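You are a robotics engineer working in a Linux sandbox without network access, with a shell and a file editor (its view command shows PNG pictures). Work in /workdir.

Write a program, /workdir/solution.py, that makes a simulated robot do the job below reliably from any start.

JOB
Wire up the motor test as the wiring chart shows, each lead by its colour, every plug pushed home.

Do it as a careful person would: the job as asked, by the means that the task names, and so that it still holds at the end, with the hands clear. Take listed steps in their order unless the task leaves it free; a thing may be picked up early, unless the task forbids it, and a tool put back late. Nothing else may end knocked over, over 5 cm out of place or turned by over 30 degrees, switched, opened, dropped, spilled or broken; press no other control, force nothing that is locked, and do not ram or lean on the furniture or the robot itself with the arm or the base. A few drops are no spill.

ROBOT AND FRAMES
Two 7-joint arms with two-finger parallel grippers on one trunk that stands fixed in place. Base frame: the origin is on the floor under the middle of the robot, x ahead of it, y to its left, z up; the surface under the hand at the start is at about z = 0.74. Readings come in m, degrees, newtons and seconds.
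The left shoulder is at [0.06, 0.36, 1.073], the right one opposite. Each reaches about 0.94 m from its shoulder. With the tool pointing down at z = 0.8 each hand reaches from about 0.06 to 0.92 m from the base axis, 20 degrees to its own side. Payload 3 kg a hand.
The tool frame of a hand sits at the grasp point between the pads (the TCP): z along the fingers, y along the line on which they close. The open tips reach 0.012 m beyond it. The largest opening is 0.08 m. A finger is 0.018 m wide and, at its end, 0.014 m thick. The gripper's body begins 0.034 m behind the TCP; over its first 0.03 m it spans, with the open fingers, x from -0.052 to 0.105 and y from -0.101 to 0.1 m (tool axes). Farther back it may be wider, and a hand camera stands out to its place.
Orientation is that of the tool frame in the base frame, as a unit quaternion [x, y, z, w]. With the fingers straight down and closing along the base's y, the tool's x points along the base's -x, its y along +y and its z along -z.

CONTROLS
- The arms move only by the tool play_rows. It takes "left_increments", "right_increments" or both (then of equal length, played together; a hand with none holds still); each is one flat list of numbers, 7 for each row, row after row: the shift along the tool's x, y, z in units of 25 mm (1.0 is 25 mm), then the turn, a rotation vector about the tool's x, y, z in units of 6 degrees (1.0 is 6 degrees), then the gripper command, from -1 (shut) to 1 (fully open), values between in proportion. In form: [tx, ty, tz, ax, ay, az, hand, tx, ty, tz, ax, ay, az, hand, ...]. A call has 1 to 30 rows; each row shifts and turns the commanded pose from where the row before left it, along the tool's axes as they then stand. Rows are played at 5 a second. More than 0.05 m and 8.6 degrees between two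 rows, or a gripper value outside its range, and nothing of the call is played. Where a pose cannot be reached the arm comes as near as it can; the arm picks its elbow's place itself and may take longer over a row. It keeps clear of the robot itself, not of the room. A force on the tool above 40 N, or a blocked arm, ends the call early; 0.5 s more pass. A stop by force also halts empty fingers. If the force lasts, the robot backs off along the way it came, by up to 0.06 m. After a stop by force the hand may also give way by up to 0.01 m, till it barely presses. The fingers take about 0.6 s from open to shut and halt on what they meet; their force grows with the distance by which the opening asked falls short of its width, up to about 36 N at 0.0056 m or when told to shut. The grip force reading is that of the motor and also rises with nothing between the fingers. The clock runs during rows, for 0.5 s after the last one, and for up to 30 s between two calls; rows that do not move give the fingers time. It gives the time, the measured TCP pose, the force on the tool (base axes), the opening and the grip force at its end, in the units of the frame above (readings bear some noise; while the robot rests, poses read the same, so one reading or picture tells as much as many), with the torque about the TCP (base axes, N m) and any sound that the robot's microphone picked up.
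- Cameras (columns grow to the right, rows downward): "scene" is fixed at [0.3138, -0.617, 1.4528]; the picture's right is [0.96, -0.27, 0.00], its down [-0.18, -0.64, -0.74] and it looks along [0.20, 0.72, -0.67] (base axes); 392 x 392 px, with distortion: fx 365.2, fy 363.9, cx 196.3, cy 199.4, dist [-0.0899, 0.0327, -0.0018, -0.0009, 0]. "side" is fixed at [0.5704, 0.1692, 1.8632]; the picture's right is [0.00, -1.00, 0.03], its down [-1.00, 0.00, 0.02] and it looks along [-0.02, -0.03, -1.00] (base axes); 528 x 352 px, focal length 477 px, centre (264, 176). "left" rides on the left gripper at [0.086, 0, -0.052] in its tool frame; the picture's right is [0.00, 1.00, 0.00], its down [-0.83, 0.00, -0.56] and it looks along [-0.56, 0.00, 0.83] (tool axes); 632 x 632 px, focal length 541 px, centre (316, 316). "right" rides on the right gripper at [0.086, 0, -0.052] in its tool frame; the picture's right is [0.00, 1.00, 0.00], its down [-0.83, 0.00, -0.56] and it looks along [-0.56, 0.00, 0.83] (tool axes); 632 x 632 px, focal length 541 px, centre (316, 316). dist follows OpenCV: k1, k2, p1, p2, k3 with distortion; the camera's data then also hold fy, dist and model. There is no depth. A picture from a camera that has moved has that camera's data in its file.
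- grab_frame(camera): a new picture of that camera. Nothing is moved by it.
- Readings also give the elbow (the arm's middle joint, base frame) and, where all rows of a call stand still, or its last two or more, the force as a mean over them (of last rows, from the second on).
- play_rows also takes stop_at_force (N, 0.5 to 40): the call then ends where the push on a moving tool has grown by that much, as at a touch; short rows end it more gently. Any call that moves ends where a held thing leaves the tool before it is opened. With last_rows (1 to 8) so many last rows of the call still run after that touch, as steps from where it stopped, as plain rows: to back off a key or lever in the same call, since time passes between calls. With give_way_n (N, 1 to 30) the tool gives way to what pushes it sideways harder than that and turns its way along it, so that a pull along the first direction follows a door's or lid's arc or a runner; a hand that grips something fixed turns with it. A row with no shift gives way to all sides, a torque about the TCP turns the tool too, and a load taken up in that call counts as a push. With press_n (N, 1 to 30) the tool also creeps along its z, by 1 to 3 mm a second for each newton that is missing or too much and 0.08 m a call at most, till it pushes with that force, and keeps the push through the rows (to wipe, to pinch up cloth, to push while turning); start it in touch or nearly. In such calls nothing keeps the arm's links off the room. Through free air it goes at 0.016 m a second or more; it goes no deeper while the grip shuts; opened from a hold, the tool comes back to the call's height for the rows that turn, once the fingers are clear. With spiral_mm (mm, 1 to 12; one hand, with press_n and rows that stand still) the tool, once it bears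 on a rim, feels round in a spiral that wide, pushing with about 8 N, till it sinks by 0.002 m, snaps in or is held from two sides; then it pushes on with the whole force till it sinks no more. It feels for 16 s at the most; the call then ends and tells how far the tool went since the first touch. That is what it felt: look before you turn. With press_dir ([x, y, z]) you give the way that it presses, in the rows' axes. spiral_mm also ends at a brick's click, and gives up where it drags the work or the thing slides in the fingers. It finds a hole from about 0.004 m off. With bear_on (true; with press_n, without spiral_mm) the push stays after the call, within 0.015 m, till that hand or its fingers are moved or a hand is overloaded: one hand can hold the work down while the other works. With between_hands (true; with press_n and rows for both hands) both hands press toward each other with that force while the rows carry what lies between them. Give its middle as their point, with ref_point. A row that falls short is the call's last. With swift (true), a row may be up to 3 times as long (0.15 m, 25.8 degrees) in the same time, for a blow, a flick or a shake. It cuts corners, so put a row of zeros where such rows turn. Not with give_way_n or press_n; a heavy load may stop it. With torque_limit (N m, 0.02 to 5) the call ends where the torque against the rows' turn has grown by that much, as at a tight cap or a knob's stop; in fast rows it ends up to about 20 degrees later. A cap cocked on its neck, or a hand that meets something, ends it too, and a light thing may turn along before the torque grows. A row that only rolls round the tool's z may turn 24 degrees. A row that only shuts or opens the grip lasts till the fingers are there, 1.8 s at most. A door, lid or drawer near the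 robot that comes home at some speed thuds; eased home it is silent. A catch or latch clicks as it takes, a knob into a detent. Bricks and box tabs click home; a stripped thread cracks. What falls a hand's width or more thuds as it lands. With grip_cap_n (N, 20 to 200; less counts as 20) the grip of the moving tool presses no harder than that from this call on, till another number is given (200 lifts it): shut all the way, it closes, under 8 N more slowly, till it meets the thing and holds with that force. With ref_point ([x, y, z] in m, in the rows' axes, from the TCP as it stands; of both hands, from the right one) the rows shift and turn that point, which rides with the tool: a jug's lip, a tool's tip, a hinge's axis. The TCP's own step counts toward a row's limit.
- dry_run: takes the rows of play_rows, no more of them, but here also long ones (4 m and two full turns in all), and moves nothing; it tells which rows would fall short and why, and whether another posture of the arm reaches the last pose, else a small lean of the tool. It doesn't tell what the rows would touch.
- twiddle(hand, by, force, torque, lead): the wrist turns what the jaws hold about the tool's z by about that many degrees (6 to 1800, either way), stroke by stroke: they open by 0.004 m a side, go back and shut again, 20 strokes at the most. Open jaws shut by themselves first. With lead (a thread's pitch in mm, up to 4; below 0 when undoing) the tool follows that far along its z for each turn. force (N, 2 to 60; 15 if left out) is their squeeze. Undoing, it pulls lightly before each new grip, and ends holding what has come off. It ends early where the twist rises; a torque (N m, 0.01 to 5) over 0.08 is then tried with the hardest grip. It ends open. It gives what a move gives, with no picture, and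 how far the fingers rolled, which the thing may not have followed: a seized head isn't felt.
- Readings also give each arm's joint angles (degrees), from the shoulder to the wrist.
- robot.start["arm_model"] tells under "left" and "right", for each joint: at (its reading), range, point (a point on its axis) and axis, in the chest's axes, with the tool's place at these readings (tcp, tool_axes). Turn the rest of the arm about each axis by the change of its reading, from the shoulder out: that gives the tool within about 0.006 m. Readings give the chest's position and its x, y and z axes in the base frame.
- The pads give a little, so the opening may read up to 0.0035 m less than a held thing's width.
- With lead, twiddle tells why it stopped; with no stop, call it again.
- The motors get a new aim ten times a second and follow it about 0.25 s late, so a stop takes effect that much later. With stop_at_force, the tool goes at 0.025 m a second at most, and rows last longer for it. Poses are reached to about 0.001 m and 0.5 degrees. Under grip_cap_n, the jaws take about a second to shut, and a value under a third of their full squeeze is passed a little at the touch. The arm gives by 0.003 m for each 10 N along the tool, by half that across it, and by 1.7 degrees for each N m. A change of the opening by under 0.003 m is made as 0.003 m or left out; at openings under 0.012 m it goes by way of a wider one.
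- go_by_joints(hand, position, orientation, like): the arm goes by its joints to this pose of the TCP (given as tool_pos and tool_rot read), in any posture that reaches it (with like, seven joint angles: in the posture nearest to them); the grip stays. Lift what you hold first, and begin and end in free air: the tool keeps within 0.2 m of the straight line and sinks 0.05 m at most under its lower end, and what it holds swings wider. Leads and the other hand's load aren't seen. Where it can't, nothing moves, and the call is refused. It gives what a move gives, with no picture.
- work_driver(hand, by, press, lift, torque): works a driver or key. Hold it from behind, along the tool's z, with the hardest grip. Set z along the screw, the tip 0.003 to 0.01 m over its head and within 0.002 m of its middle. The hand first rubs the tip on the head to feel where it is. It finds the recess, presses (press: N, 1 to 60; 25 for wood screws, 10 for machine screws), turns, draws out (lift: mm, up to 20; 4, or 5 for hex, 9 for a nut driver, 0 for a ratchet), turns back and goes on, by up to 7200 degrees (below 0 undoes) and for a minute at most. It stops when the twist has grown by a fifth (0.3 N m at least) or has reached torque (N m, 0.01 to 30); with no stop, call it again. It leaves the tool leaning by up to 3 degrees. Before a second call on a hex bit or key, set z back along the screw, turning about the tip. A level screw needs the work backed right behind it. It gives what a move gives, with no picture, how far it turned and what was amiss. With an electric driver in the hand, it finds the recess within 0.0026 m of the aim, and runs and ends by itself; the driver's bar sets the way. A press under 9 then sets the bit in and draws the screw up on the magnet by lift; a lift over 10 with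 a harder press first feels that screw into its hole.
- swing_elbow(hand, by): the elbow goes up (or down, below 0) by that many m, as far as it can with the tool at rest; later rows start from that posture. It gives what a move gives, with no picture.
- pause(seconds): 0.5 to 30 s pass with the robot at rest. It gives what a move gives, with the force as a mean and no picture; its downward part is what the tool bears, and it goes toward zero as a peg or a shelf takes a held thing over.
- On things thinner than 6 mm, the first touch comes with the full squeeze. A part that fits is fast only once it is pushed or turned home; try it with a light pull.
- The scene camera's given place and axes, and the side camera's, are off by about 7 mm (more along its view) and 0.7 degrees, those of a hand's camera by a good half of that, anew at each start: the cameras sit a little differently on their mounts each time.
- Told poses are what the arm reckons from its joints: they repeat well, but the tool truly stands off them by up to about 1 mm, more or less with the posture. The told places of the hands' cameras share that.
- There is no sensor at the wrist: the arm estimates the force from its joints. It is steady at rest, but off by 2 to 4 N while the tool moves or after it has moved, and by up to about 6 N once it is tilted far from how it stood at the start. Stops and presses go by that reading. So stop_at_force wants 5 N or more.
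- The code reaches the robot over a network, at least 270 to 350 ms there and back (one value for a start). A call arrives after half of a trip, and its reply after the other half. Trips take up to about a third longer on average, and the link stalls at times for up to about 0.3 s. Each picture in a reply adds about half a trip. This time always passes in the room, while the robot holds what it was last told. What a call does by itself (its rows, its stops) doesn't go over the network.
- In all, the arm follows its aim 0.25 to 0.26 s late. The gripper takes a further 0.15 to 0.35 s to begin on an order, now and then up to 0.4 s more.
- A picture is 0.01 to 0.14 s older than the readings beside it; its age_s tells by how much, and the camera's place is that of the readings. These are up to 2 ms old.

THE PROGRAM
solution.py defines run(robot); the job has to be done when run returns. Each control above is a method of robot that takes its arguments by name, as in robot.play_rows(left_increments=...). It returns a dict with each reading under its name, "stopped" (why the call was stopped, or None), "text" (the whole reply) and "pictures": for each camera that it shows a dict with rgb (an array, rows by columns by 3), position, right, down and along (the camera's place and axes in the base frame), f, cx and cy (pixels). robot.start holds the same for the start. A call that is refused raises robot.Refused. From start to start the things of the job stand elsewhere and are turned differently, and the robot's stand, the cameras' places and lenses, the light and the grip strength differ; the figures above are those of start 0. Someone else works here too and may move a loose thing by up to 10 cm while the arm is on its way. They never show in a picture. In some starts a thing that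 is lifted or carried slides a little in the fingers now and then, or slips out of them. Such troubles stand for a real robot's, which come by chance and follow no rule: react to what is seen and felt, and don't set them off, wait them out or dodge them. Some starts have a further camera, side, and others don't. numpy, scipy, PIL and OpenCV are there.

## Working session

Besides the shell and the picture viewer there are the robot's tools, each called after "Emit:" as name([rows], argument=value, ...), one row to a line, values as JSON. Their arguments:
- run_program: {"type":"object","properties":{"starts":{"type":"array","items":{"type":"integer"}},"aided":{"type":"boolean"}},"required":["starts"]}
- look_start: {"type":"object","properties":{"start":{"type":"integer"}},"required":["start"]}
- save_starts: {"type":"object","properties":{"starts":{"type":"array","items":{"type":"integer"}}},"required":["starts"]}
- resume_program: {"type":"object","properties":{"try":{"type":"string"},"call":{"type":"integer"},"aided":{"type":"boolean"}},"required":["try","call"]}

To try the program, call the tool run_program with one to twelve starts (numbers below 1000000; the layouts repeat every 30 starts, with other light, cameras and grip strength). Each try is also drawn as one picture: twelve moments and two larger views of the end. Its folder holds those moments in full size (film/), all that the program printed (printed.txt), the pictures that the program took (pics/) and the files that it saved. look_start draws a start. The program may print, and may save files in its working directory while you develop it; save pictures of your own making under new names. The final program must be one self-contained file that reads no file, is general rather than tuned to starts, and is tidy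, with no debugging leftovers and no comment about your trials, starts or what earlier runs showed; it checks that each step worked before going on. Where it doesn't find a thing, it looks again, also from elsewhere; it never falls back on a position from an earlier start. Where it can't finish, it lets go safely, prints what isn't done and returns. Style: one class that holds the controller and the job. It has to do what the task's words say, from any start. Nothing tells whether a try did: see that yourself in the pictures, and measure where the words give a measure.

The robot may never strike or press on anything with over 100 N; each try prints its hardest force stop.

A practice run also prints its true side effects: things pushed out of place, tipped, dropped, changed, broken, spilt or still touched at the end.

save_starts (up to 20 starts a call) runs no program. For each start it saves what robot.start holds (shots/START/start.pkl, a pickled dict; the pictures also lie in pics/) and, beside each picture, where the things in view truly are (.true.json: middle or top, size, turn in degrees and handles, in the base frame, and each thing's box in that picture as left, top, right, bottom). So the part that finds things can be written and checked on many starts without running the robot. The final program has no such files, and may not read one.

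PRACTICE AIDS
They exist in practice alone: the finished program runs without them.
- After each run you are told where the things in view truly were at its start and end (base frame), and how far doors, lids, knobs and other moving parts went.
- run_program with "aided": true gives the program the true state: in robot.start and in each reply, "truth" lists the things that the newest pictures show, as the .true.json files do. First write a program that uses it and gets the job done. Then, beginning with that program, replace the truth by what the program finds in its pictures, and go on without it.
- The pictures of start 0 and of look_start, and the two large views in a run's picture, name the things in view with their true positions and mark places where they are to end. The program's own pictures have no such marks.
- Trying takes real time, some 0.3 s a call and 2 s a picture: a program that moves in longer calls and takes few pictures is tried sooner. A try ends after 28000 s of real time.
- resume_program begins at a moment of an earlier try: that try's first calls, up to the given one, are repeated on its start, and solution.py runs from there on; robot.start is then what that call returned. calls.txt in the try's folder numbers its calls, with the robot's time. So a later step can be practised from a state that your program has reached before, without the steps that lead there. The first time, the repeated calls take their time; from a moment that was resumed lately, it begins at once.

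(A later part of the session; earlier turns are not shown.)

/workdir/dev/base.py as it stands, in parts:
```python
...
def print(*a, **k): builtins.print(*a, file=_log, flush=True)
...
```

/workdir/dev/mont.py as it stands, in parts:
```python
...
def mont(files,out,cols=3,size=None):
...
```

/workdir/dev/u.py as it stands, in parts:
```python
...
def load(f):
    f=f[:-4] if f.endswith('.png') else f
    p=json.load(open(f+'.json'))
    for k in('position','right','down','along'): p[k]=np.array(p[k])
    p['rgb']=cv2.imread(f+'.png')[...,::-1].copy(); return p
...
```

View /workdir/v/a.png

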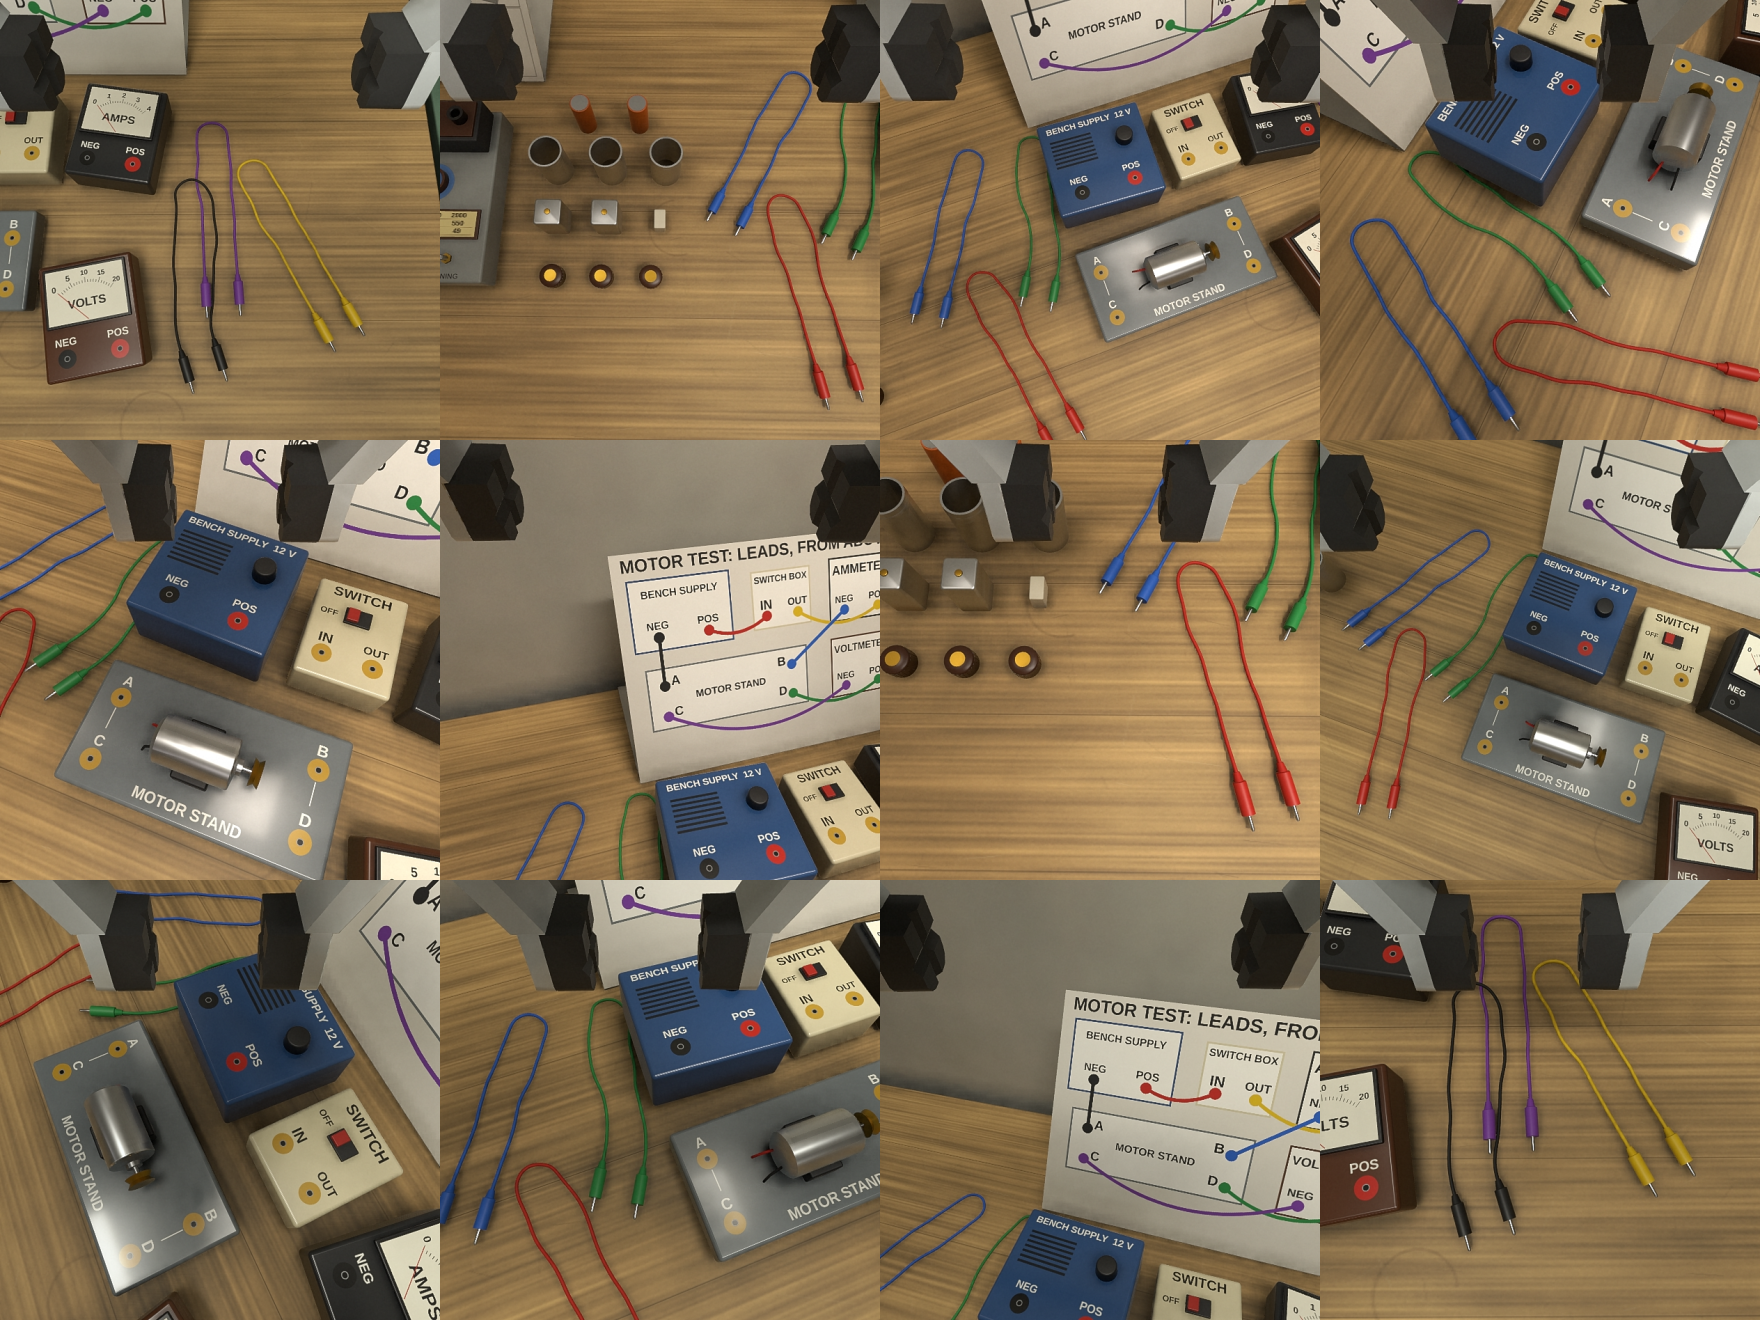

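View /workdir/v/b.png

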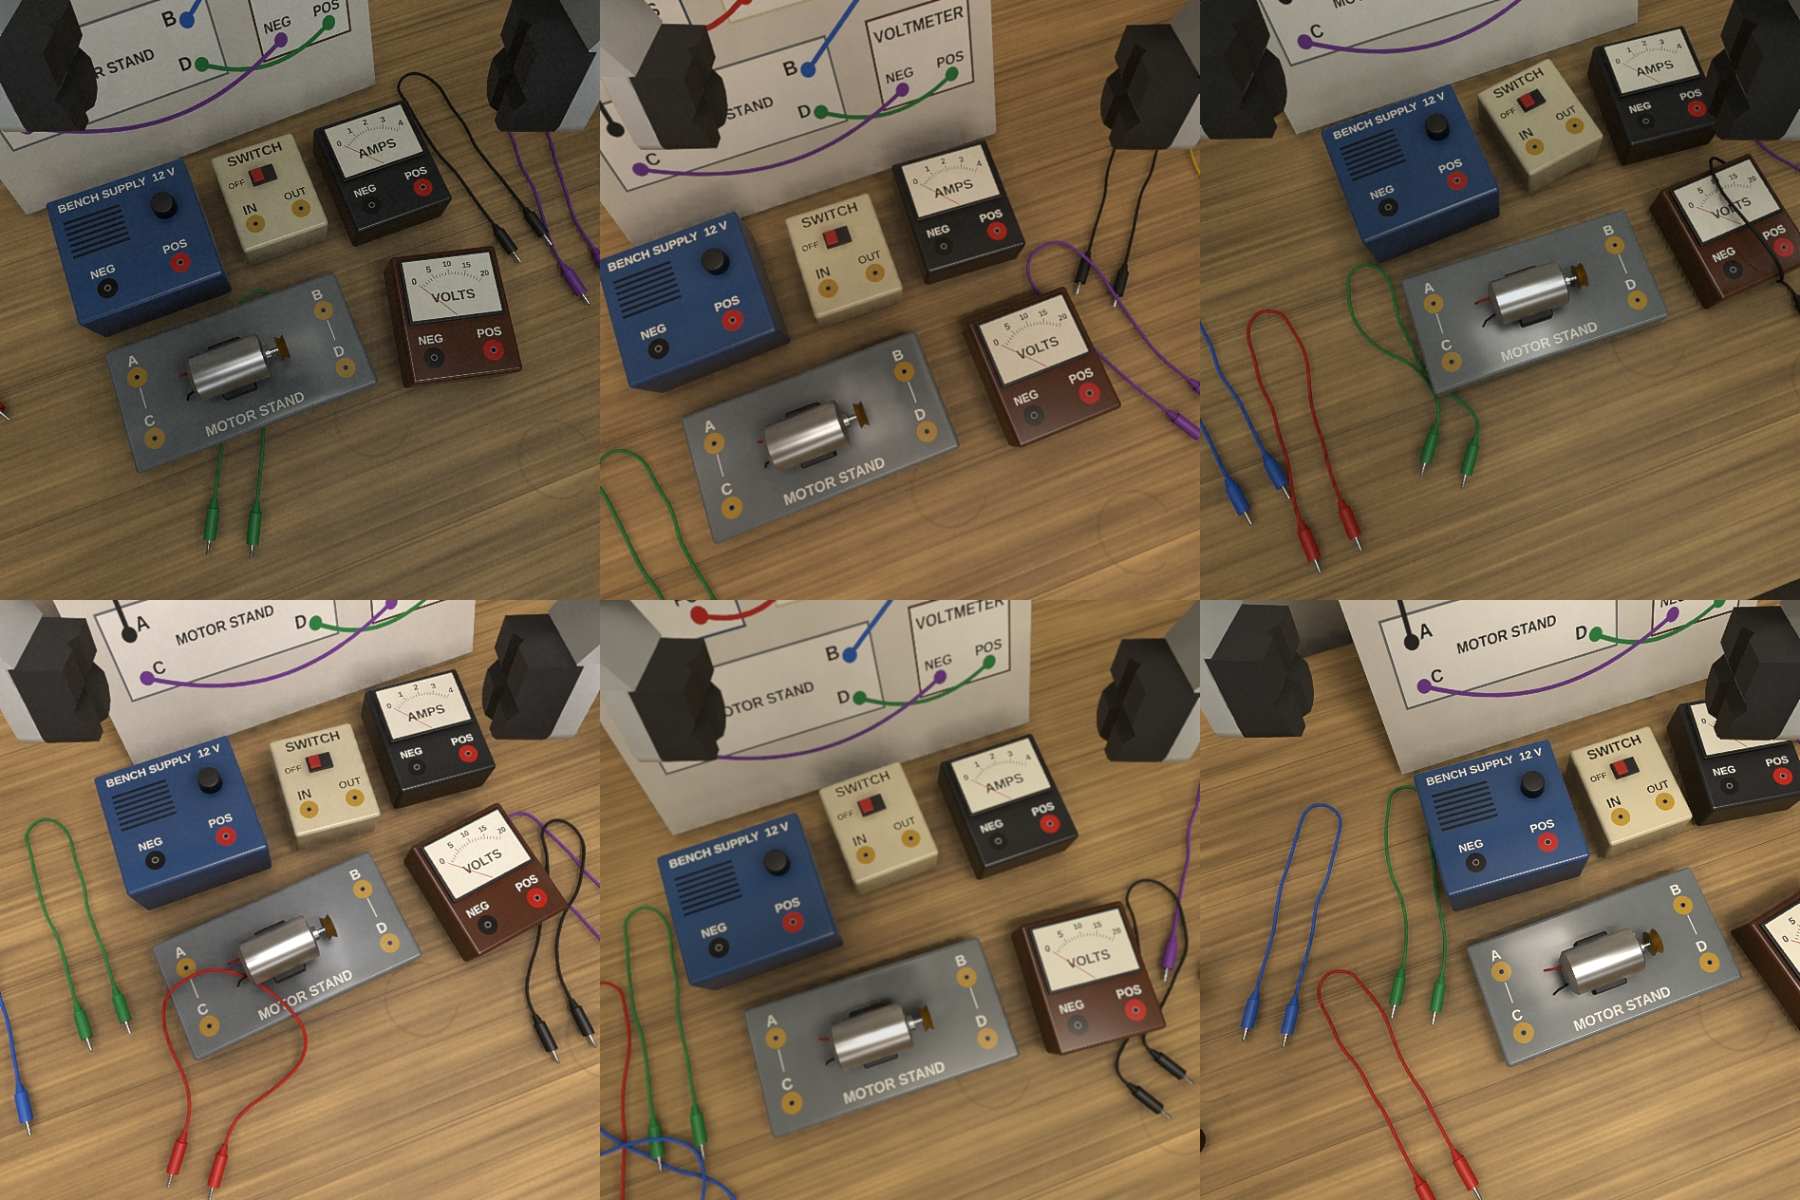

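```bash
cd /workdir && ls -la . dev runs v | head -120 && cat dev/base.py dev/u.py dev/kin.py dev/mont.py
```

```text
.:
total 36
drwxr-xr-x  8 agent agent 4096 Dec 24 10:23 .
drwxr-xr-x 22 root  root  4096 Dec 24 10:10 ..
drwxr-xr-x  2 agent agent 4096 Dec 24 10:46 dev
drwxr-xr-x  2 agent agent 4096 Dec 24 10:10 pics
drwxr-xr-x 13 agent agent 4096 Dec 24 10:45 runs
drwxr-xr-x 32 agent agent 4096 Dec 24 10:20 shots
-rw-r--r--  1 agent agent 3433 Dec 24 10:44 solution.py
drwxr-xr-x  3 agent agent 4096 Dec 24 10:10 start0
drwxr-xr-x  2 agent agent 4096 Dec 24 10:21 v

dev:
total 48
drwxr-xr-x 2 agent agent 4096 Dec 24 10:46 .
drwxr-xr-x 8 agent agent 4096 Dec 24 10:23 ..
-rw-r--r-- 1 agent agent 2587 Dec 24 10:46 base.py
-rw-r--r-- 1 agent agent  793 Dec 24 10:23 e1.py
-rw-r--r-- 1 agent agent 1525 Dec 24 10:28 e2.py
-rw-r--r-- 1 agent agent 1343 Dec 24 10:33 e3.py
-rw-r--r-- 1 agent agent 1281 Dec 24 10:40 e4.py
-rw-r--r-- 1 agent agent  987 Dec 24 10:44 e5.py
-rw-r--r-- 1 agent agent  726 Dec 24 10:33 k1.py
-rw-r--r-- 1 agent agent 1344 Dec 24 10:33 kin.py
-rw-r--r-- 1 agent agent  793 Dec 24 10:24 mont.py
-rw-r--r-- 1 agent agent 1251 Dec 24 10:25 u.py

runs:
total 52
drwxr-xr-x 13 agent agent 4096 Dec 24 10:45 .
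drwxr-xr-x  8 agent agent 4096 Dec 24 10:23 ..
drwxr-xr-x  4 agent agent 4096 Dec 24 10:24 003_start0
drwxr-xr-x  4 agent agent 4096 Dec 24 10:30 004_start0
drwxr-xr-x  4 agent agent 4096 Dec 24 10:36 005_start0
drwxr-xr-x  4 agent agent 4096 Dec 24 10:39 006_start0
drwxr-xr-x  4 agent agent 4096 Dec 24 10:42 007_start0
drwxr-xr-x  4 agent agent 4096 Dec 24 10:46 008_start0
drwxr-xr-x  4 agent agent 4096 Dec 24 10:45 008_start13
drwxr-xr-x  4 agent agent 4096 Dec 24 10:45 008_start16
drwxr-xr-x  4 agent agent 4096 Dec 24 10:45 008_start17
drwxr-xr-x  4 agent agent 4096 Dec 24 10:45 008_start21
drwxr-xr-x  4 agent agent 4096 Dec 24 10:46 008_start6

v:
total 19828
drwxr-xr-x 2 agent agent    4096 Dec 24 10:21 .
drwxr-xr-x 8 agent agent    4096 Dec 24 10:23 ..
-rw-r--r-- 1 agent agent 3342937 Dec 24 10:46 a.png
-rw-r--r-- 1 agent agent 3107257 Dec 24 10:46 b.png
-rw-r--r-- 1 agent agent 2587651 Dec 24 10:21 side0.png
-rw-r--r-- 1 agent agent 2904972 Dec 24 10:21 side1.png
-rw-r--r-- 1 agent agent 2656457 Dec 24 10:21 side2.png
-rw-r--r-- 1 agent agent 2894938 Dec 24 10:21 side3.png
-rw-r--r-- 1 agent agent 2785953 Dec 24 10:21 side4.png
import time, pickle, os
import numpy as np, cv2
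from scipy.spatial.transform import Rotation as Rot
np.set_printoptions(precision=4, suppress=True, linewidth=160)
DOWN = np.diag([-1., 1., -1.])
def rx(d): return Rot.from_euler('x', d, degrees=True).as_matrix()
def ry(d): return Rot.from_euler('y', d, degrees=True).as_matrix()
def rz(d): return Rot.from_euler('z', d, degrees=True).as_matrix()
import builtins
_log = open("log.txt", "a") if "runs" in os.getcwd() else None
def print(*a, **k): builtins.print(*a, file=_log, flush=True)
class B:
    def __init__(s, robot):
        s.r = robot; s.last = robot.start; s.grip = {h: robot.start[h+'_opening']/0.04-1 for h in ('left','right')}
        s.t0 = time.time()
    def pose(s, h):
        return np.array(s.last[h+'_tool_pos']), Rot.from_quat(s.last[h+'_tool_rot']).as_matrix()
    def rows(s, h, way, step=0.04, turn=8., n=None):
        p, R = s.pose(h); out = []
        for w in way:
            p1, R1 = np.array(w[0], float), w[1]
            g = w[2] if len(w) > 2 else s.grip[h]
            rv = Rot.from_matrix(R.T @ R1).as_rotvec()
            k = n or max(1, int(np.ceil(max(np.linalg.norm(p1-p)/step, np.degrees(np.linalg.norm(rv))/turn))))
            d = (p1-p)/k; dR = Rot.from_rotvec(rv/k).as_matrix()
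            for i in range(k):
                out.append(list(R.T@d/0.025) + list(np.degrees(rv/k)/6) + [g]); R = R@dR
            p = p1; s.grip[h] = g
        return out
    def go(s, h, *way, step=0.04, turn=8., still=0, **kw):
        rows = s.rows(h, way, step, turn) + [[0]*6+[s.grip[h]]]*still
        for i in range(0, len(rows), 30):
            t = time.time()
            s.last = s.r.play_rows(**{h+'_increments': [float(v) for r in rows[i:i+30] for v in r]}, **kw)
        p, R = s.pose(h)
        print(h, 'clock %.1f real %.1f (%.1f) rows %d' % (s.last['clock'], time.time()-s.t0, time.time()-t, len(rows)), p, 'err', p-way[-1][0], 'aerr %.2f' % np.degrees(Rot.from_matrix(R.T@way[-1][1]).magnitude()), 'F', s.last[h+'_ft_force'], 'T', s.last[h+'_ft_torque'], 'open', s.last[h+'_opening'], s.last[h+'_grasp_force'], 'q', s.last[h+'_joint angles'], s.last['stopped'], list(s.last.get('pictures', {})), flush=True)
        return s.last
    def pic(s, cam):
        t = time.time()
        r = s.r.grab_frame(camera=cam)
        print('pic', cam, '%.1f' % (time.time()-t), r.get('clock'), flush=True)
        return r['pictures'][cam]
def truth(r, *names):
    for t in r['truth']:
        if any(n in t['name'] for n in names): print('   ', {k: v for k, v in t.items() if k not in ('box', 'size')})
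import json,cv2,numpy as np
np.set_printoptions(precision=4, suppress=True, linewidth=160)
def load(f):
    f=f[:-4] if f.endswith('.png') else f
    p=json.load(open(f+'.json'))
    for k in('position','right','down','along'): p[k]=np.array(p[k])
    p['rgb']=cv2.imread(f+'.png')[...,::-1].copy(); return p
def ray(p,u,v):
    d=p['along']+(u-p['cx'])/p['f']*p['right']+(v-p['cy'])/p['f']*p['down']; return d/np.linalg.norm(d)
def proj(p,P):
    P=np.asarray(P)-p['position']; w=P@p['along']
    return P@p['right']/w*p['f']+p['cx'],P@p['down']/w*p['f']+p['cy']
def tri(*obs):
    A=np.zeros((3,3));b=np.zeros(3)
    for p,u,v in obs:
        d=ray(p,u,v);M=np.eye(3)-np.outer(d,d);A+=M;b+=M@p['position']
    return np.linalg.solve(A,b)
def onz(p,u,v,z):
    d=ray(p,u,v);return p['position']+d*(z-p['position'][2])/d[2]
def plane(p,o,a,b,na,nb,res,grid=None):
    I,J=np.meshgrid(np.arange(nb),np.arange(na),indexing='ij')
    P=np.array(o)+J[...,None]*res*np.array(a)+I[...,None]*res*np.array(b)
    u,v=proj(p,P);im=cv2.remap(p['rgb'][...,::-1].copy(),u.astype('f4'),v.astype('f4'),cv2.INTER_CUBIC)
    if grid:
        g=int(round(grid/res));im[::g]=im[::g]*0.6+np.array([0,100,100]);im[:,::g]=im[:,::g]*0.6+np.array([0,100,100])
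    return im
import numpy as np
from scipy.spatial.transform import Rotation as Rot
def axrot(a, t):
    K = np.array([[0,-a[2],a[1]],[a[2],0,-a[0]],[-a[1],a[0],0]])
    return np.eye(3)+np.sin(t)*K+(1-np.cos(t))*K@K
class Arm:
    def __init__(s, m, chest):
        s.at=np.radians(m['at']); s.lo,s.hi=np.radians(m['range']).T
        s.pt=np.array(m['point'])+chest; s.ax=np.array(m['axis']); s.ax/=np.linalg.norm(s.ax,axis=1)[:,None]
        s.tcp=np.array(m['tcp'])+chest; s.R=np.array(m['tool_axes']).T
    def fk(s,q):
        R=np.eye(3);t=np.zeros(3);P=[];A=[]
        for i in range(7):
            P.append(R@s.pt[i]+t);A.append(R@s.ax[i])
            Ri=axrot(s.ax[i],q[i]-s.at[i]); t=R@(s.pt[i]-Ri@s.pt[i])+t; R=R@Ri
        return R@s.tcp+t,R@s.R,np.array(P),np.array(A)
    def ik(s,p,R,q,n=60,pull=0.15):
        q=q.copy();mid=(s.lo+s.hi)/2;half=(s.hi-s.lo)/2
        for k in range(n):
            p0,R0,P,A=s.fk(q)
            e=np.r_[p-p0,0.3*Rot.from_matrix(R@R0.T).as_rotvec()]
            J=np.vstack([np.cross(A,p0-P).T,0.3*A.T])
            Ji=J.T@np.linalg.inv(J@J.T+1e-4*np.eye(6))
            d=Ji@e
            if k<n-10: d+=(np.eye(7)-Ji@J)@(-pull*((q-mid)/half)**5/half*3)
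            d*=min(1,0.3/(np.abs(d).max()+1e-9)); q=np.clip(q+d,s.lo,s.hi)
        return q,np.linalg.norm(e),np.degrees(np.minimum(q-s.lo,s.hi-q).min())
import sys,cv2,numpy as np
def mont(files,out,cols=3,size=None):
    ims=[cv2.imread(f) if isinstance(f,str) else f for f in files]
    size=size or max(i.shape[0] for i in ims)
    w=max(int(i.shape[1]*size/i.shape[0]) for i in ims)
    t=[]
    for f,i in zip(files,ims):
        i=cv2.resize(i,(int(i.shape[1]*size/i.shape[0]),size),interpolation=cv2.INTER_AREA if size<i.shape[0] else cv2.INTER_CUBIC)
        i=np.pad(i,((0,0),(0,w-i.shape[1]),(0,0)))
        if isinstance(f,str): cv2.putText(i,f.split('/')[-1][:-4],(4,14),0,0.45,(0,255,255),1)
        t.append(i)
    while len(t)%cols: t.append(t[0]*0)
    cv2.imwrite(out,np.vstack([np.hstack(t[i:i+cols]) for i in range(0,len(t),cols)]))
if __name__=='__main__':
    mont(sys.argv[4:],sys.argv[1],int(sys.argv[2]),int(sys.argv[3]))
```

```bash
cd /workdir && cat dev/e3.py dev/e4.py dev/e5.py
```

```text
def run(robot):
    b = B(robot)
    a = np.array([np.cos(np.radians(160)), np.sin(np.radians(160)), 0]); c = np.array([0.443, -0.228, 0.7535])-a*0.003
    R = rz(-20)@DOWN
    b.go('right', (c+[0,0,0.1], R, -0.3))
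    b.go('right', (c, R), step=0.02, still=1)
    b.go('right', (c, R, -1), still=3)
    H = np.array([0.45,-0.05,0.98])
    R1 = rz(-90)@ry(50)@DOWN
    Pf = R1@ry(90); f = np.array([0.014,0,0.0075])
    b.go('right', (c+[0,0,0.15], R), (H-R1@f, R1), step=0.03)
    R2 = Pf@ry(160); p2 = H+Pf[:,2]*0.004-R2[:,2]*0.012
    b.go('left', (p2-R2[:,2]*0.05, R2, -0.4)); b.pic('left'); b.pic('right'); b.pic('scene')
    b.go('left', (p2, R2), step=0.01, still=1); b.pic('left'); b.pic('right')
    b.go('left', (p2, R2, -1), still=4)
    b.go('right', (H-R1@f, R1, -0.3), still=3); b.pic('left'); b.pic('right')
    R3 = Pf@ry(-20); p3 = H-Pf[:,2]*0.025
    b.go('right', (p3, R3), still=1); b.pic('left'); b.pic('right'); b.pic('scene')
    b.go('right', (p3, R3, -1), still=3)
    b.go('left', (p2, R2, -0.4), still=3)
    b.go('left', (p2-R2[:,2]*0.06, R2), ([0.45,0.3,1.0], DOWN)); b.pic('right')
    S = np.array([0.5005,-0.0734,0.7908])
    R4 = ry(-20)@DOWN
    b.go('right', (S+[0,0,0.15], R4), step=0.03); b.pic('right')
    b.go('right', (S+[0,0,0.025+0.014+0.01], R4), step=0.02, still=1); b.pic('right'); b.pic('scene')
def extra(r): print([l for l in r['text'].split('\n') if not l.startswith(('left_','right_','chest','clock','right joints','left joints'))], [k for k in r if not k.startswith(('left_','right_','chest','clock'))])
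def run(robot):
    b = B.__new__(B); b.r=robot; b.t0=time.time(); b.grip={'left':-0.4,'right':-1}
    b.last = robot.pause(seconds=0.5)
    S = np.array([0.5000,-0.0730,0.790])
    R4 = ry(-20)@DOWN
    r = b.go('right', (S+[0,0,0.0227+0.014+0.001], R4), step=0.004, still=1)
    d = list(R4.T@[0,0,-1])
    for n in (10, 15, 20, 25, 30):
        p,R = b.pose('right')
        r = b.go('right', (p, R), still=6, press_n=n, press_dir=d); extra(r)
        if 'snap' in r['text']: break
    b.pic('right')
    r=robot.grab_frame(camera='right'); truth(r,'yellow plug')
    # pull out again
    p,R = b.pose('right')
    for k in range(4):
        p,R = b.pose('right')
        r = b.go('right', (p+[0,0,0.004], R), still=2, step=0.002); extra(r)
    r = b.go('right', (S+[0.002,0.002,0.0227+0.014+0.003], R4), step=0.004, still=1)
    r=robot.grab_frame(camera='right'); truth(r,'yellow plug')
    p,R = b.pose('right')
    r = b.go('right', (p, R), still=2, press_n=28, press_dir=d, spiral_mm=4); extra(r)
    r=robot.grab_frame(camera='right'); truth(r,'yellow plug')
def campose(look, dist, yaw, tilt):
    R = rz(yaw)@ry(tilt)@DOWN
    al = R@np.array([-0.5627,0,0.8267])
    return np.array(look)-al*dist-R@np.array([0.0864,0,-0.052]), R
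def run(robot):
    b = B(robot); log = []
    def see(h, name, look, dist, yaw, tilt, g=1):
        p, R = campose(look, dist, yaw, tilt)
        b.go(h, (p, R, g), still=1)
        q = b.pic(h); q['name'] = name; q['hand'] = h; q['opening'] = b.last[h+'_opening']; q['tool']=b.pose(h); log.append(q)
    see('right', 'side', [0.57,-0.33,0.745], 0.48, 0, 20)
    see('left', 'side', [0.57,0.42,0.745], 0.48, 0, 20)
    for h, s in (('left',1),('right',-1)):
        see(h, 'top', [0.61,0.08,0.78], 0.5, -20*s, 20)
        see(h, 'a', [0.61,0.08+0.07*s,0.78], 0.36, -65*s, 15, -0.3)
        see(h, 'b', [0.61,0.08-0.05*s,0.78], 0.36, 20*s, 10, -0.3)
        see(h, 'chart', [0.88,0.08,0.88], 0.5, -15*s, -15)
        see(h, 'park', [0.5,0.36*s,0.745], 0.36, 0, 20, -0.3)
    pickle.dump(log, open('log.pkl','wb'))
```

```bash
cd /workdir && ls runs/008_start0/pics | head -40; python3 dev/mont.py v/a.png 3 632 $(ls runs/008_start0/pics/*.png | sed -n '5,10p'); cat shots/0/pics/*side.true.json | head -c 3000
```

```text
000_left.json
000_left.png
000_right.json
000_right.png
000_scene.json
000_scene.png
000_side.json
000_side.png
002_right.json
002_right.png
005_left.json
005_left.png
007_left.json
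007_left.png
010_left.json
010_left.png
012_left.json
012_left.png
015_left.json
015_left.png
017_left.json
017_left.png
020_right.json
020_right.png
022_right.json
022_right.png
025_right.json
025_right.png
027_right.json
027_right.png
030_right.json
030_right.png
{"time_s": 0.0, "things": [{"name": "red lead", "centre": [0.726, 0.484, 0.742], "corners": [[0.812, 0.518, 0.742], [0.799, 0.546, 0.742], [0.622, 0.445, 0.746], [0.642, 0.411, 0.746]], "top_z": 0.746, "box": [81, 61, 141, 143]}, {"name": "red plug", "centre": [0.602, 0.433, 0.746], "size": [0.012, 0.012, 0.05], "yaw": -59.0, "tilt": 90, "foot_top_z": [0.74, 0.752], "box": [125, 143, 137, 162]}, {"name": "red plug", "centre": [0.623, 0.399, 0.746], "size": [0.012, 0.012, 0.05], "yaw": -59.0, "tilt": 90, "foot_top_z": [0.74, 0.752], "box": [140, 134, 152, 153]}, {"name": "yellow lead", "centre": [0.561, -0.293, 0.742], "corners": [[0.657, -0.313, 0.742], [0.464, -0.236, 0.746], [0.451, -0.274, 0.746], [0.647, -0.339, 0.742]], "top_z": 0.746, "box": [416, 127, 459, 214]}, {"name": "yellow plug", "centre": [0.443, -0.228, 0.746], "size": [0.012, 0.012, 0.05], "yaw": -110.0, "tilt": 90, "foot_top_z": [0.74, 0.752], "box": [408, 208, 417, 228]}, {"name": "yellow plug", "centre": [0.429, -0.266, 0.746], "size": [0.012, 0.012, 0.05], "yaw": -110.0, "tilt": 90, "foot_top_z": [0.74, 0.752], "box": [424, 214, 433, 234]}, {"name": "blue lead", "centre": [0.673, 0.565, 0.752], "corners": [[0.753, 0.552, 0.759], [0.733, 0.602, 0.777], [0.607, 0.594, 0.742], [0.591, 0.505, 0.746]], "top_z": 0.778, "box": [48, 83, 101, 161]}, {"name": "blue plug", "centre": [0.559, 0.538, 0.746], "size": [0.012, 0.012, 0.05], "yaw": -76.0, "tilt": 90, "foot_top_z": [0.74, 0.752], "box": [82, 160, 90, 182]}, {"name": "blue plug", "centre": [0.569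, 0.499, 0.746], "size": [0.012, 0.012, 0.05], "yaw": -76.0, "tilt": 90, "foot_top_z": [0.74, 0.752], "box": [99, 156, 107, 177]}, {"name": "black lead", "centre": [0.733, -0.154, 0.742], "corners": [[0.83, -0.151, 0.742], [0.823, -0.123, 0.742], [0.622, -0.151, 0.746], [0.628, -0.191, 0.746]], "top_z": 0.746, "box": [367, 54, 397, 143]}, {"name": "black plug", "centre": [0.599, -0.154, 0.746], "size": [0.012, 0.012, 0.05], "yaw": -81.0, "tilt": 90, "foot_top_z": [0.74, 0.752], "box": [378, 143, 385, 163]}, {"name": "black plug", "centre": [0.605, -0.194, 0.746], "size": [0.012, 0.012, 0.05], "yaw": -81.0, "tilt": 90, "foot_top_z": [0.74, 0.752], "box": [395, 140, 402, 161]}, {"name": "green lead", "centre": [0.551, 0.154, 0.742], "corners": [[0.643, 0.125, 0.742], [0.461, 0.22, 0.746], [0.443, 0.183, 0.746], [0.628, 0.1, 0.742]], "top_z": 0.746, "box": [224, 134, 275, 219]}, {"name": "green plug", "centre": [0.44, 0.23, 0.746], "size": [0.012, 0.012, 0.05], "yaw": -116.0, "tilt": 90, "foot_top_z": [0.74, 0.752], "box": [215, 211, 225, 231]}, {"name": "green plug", "centre": [0.423, 0.193, 0.746], "size": [0.012, 0.012, 0.05], "yaw": -116.0, "tilt": 90, "foot_top_z": [0.74, 0.752], "box": [231, 219, 241, 238]}, {"name": "purple lead", "centre": [0.667, -0.231, 0.742], "corners": [[0.765, -0.227, 0.742], [0.556, -0.199, 0.746], [0.56, -0.239, 0.746], [0.761, -0.255, 0.742]], "top_z": 0.746, "box": [399, 81, 426, 170]}]}
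```

View /workdir/v/a.png

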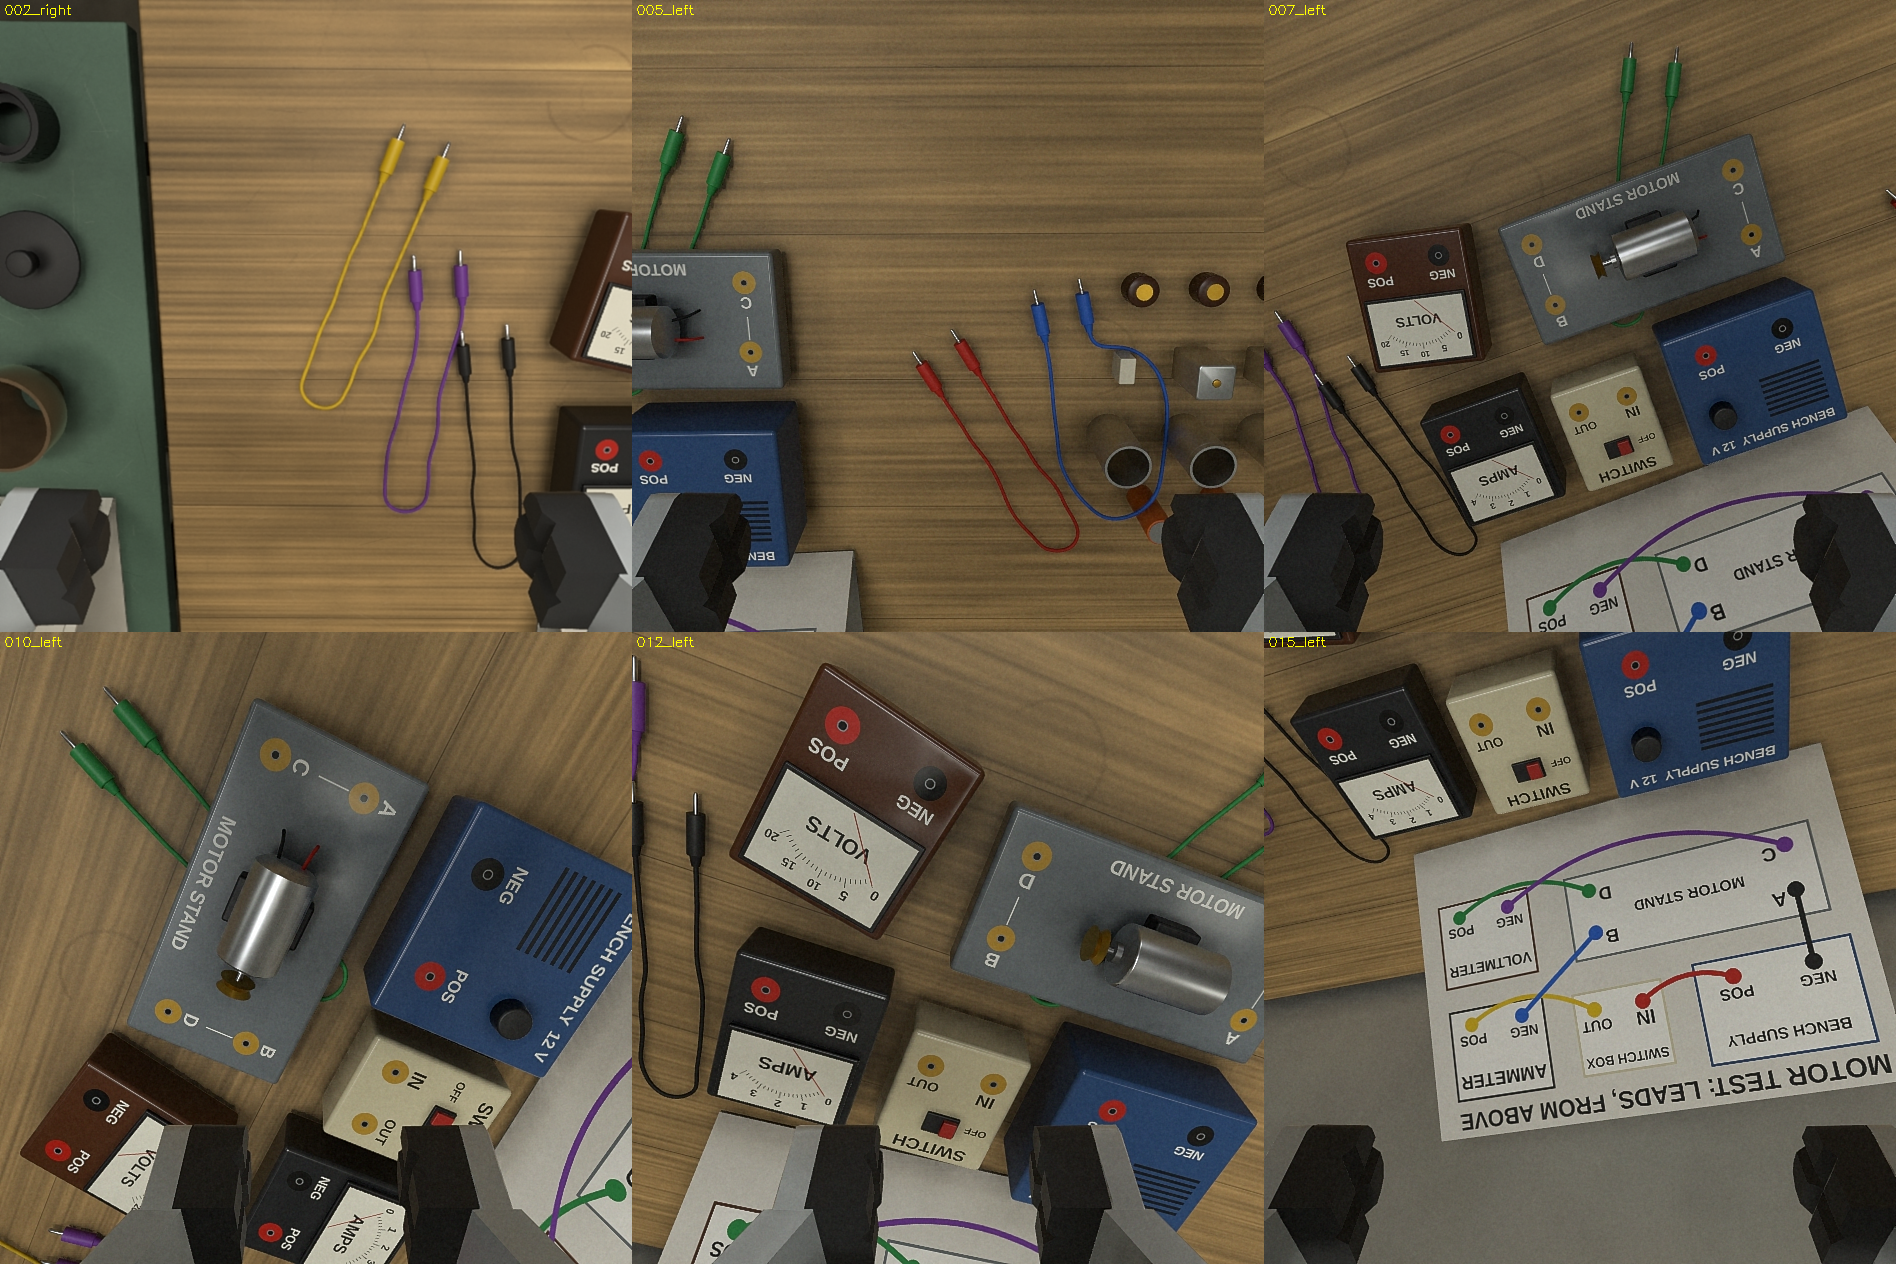

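```bash
cd /workdir && python3 - <<'E'
import pickle,cv2,numpy as np,sys
sys.path.insert(0,'dev')
from mont import mont
ims=[]
for s in (0,6,13,16,17,21):
    L=pickle.load(open(f'runs/008_start{s}/log.pkl','rb'))
    for k in (1,6):
        p=L[k]; im=p['rgb'][470:,:,::-1]
        ims.append(np.ascontiguousarray(im))
    print(s,[(p['name'],p['opening'],round(p['f'],1),p['cx'],p['cy']) for p in L][:2])
mont(ims,'v/a.png',2,243)
E
ls runs/005_start0/pics/*.png; python3 dev/mont.py v/b.png 4 480 $(ls runs/005_start0/pics/*.png | grep -v -e 000_ -e scene)
```

```text
0 [('side', 0.08, 540.7, 316.0, 316.0), ('side', 0.08, 540.7, 316.0, 316.0)]
6 [('side', 0.08, 540.7, 316.0, 316.0), ('side', 0.08, 540.7, 316.0, 316.0)]
13 [('side', 0.0799, 540.7, 316.0, 316.0), ('side', 0.0799, 540.7, 316.0, 316.0)]
16 [('side', 0.08, 540.7, 316.0, 316.0), ('side', 0.08, 540.7, 316.0, 316.0)]
17 [('side', 0.08, 540.7, 316.0, 316.0), ('side', 0.08, 540.7, 316.0, 316.0)]
21 [('side', 0.08, 540.7, 316.0, 316.0), ('side', 0.08, 540.7, 316.0, 316.0)]
runs/005_start0/pics/000_left.png
runs/005_start0/pics/000_right.png
runs/005_start0/pics/000_scene.png
runs/005_start0/pics/000_side.png
runs/005_start0/pics/008_left.png
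runs/005_start0/pics/009_right.png
runs/005_start0/pics/010_scene.png
runs/005_start0/pics/012_left.png
runs/005_start0/pics/013_right.png
runs/005_start0/pics/017_left.png
runs/005_start0/pics/018_right.png
runs/005_start0/pics/021_left.png
runs/005_start0/pics/022_right.png
runs/005_start0/pics/023_scene.png
runs/005_start0/pics/028_right.png
runs/005_start0/pics/031_right.png
runs/005_start0/pics/033_right.png
runs/005_start0/pics/034_scene.png
```

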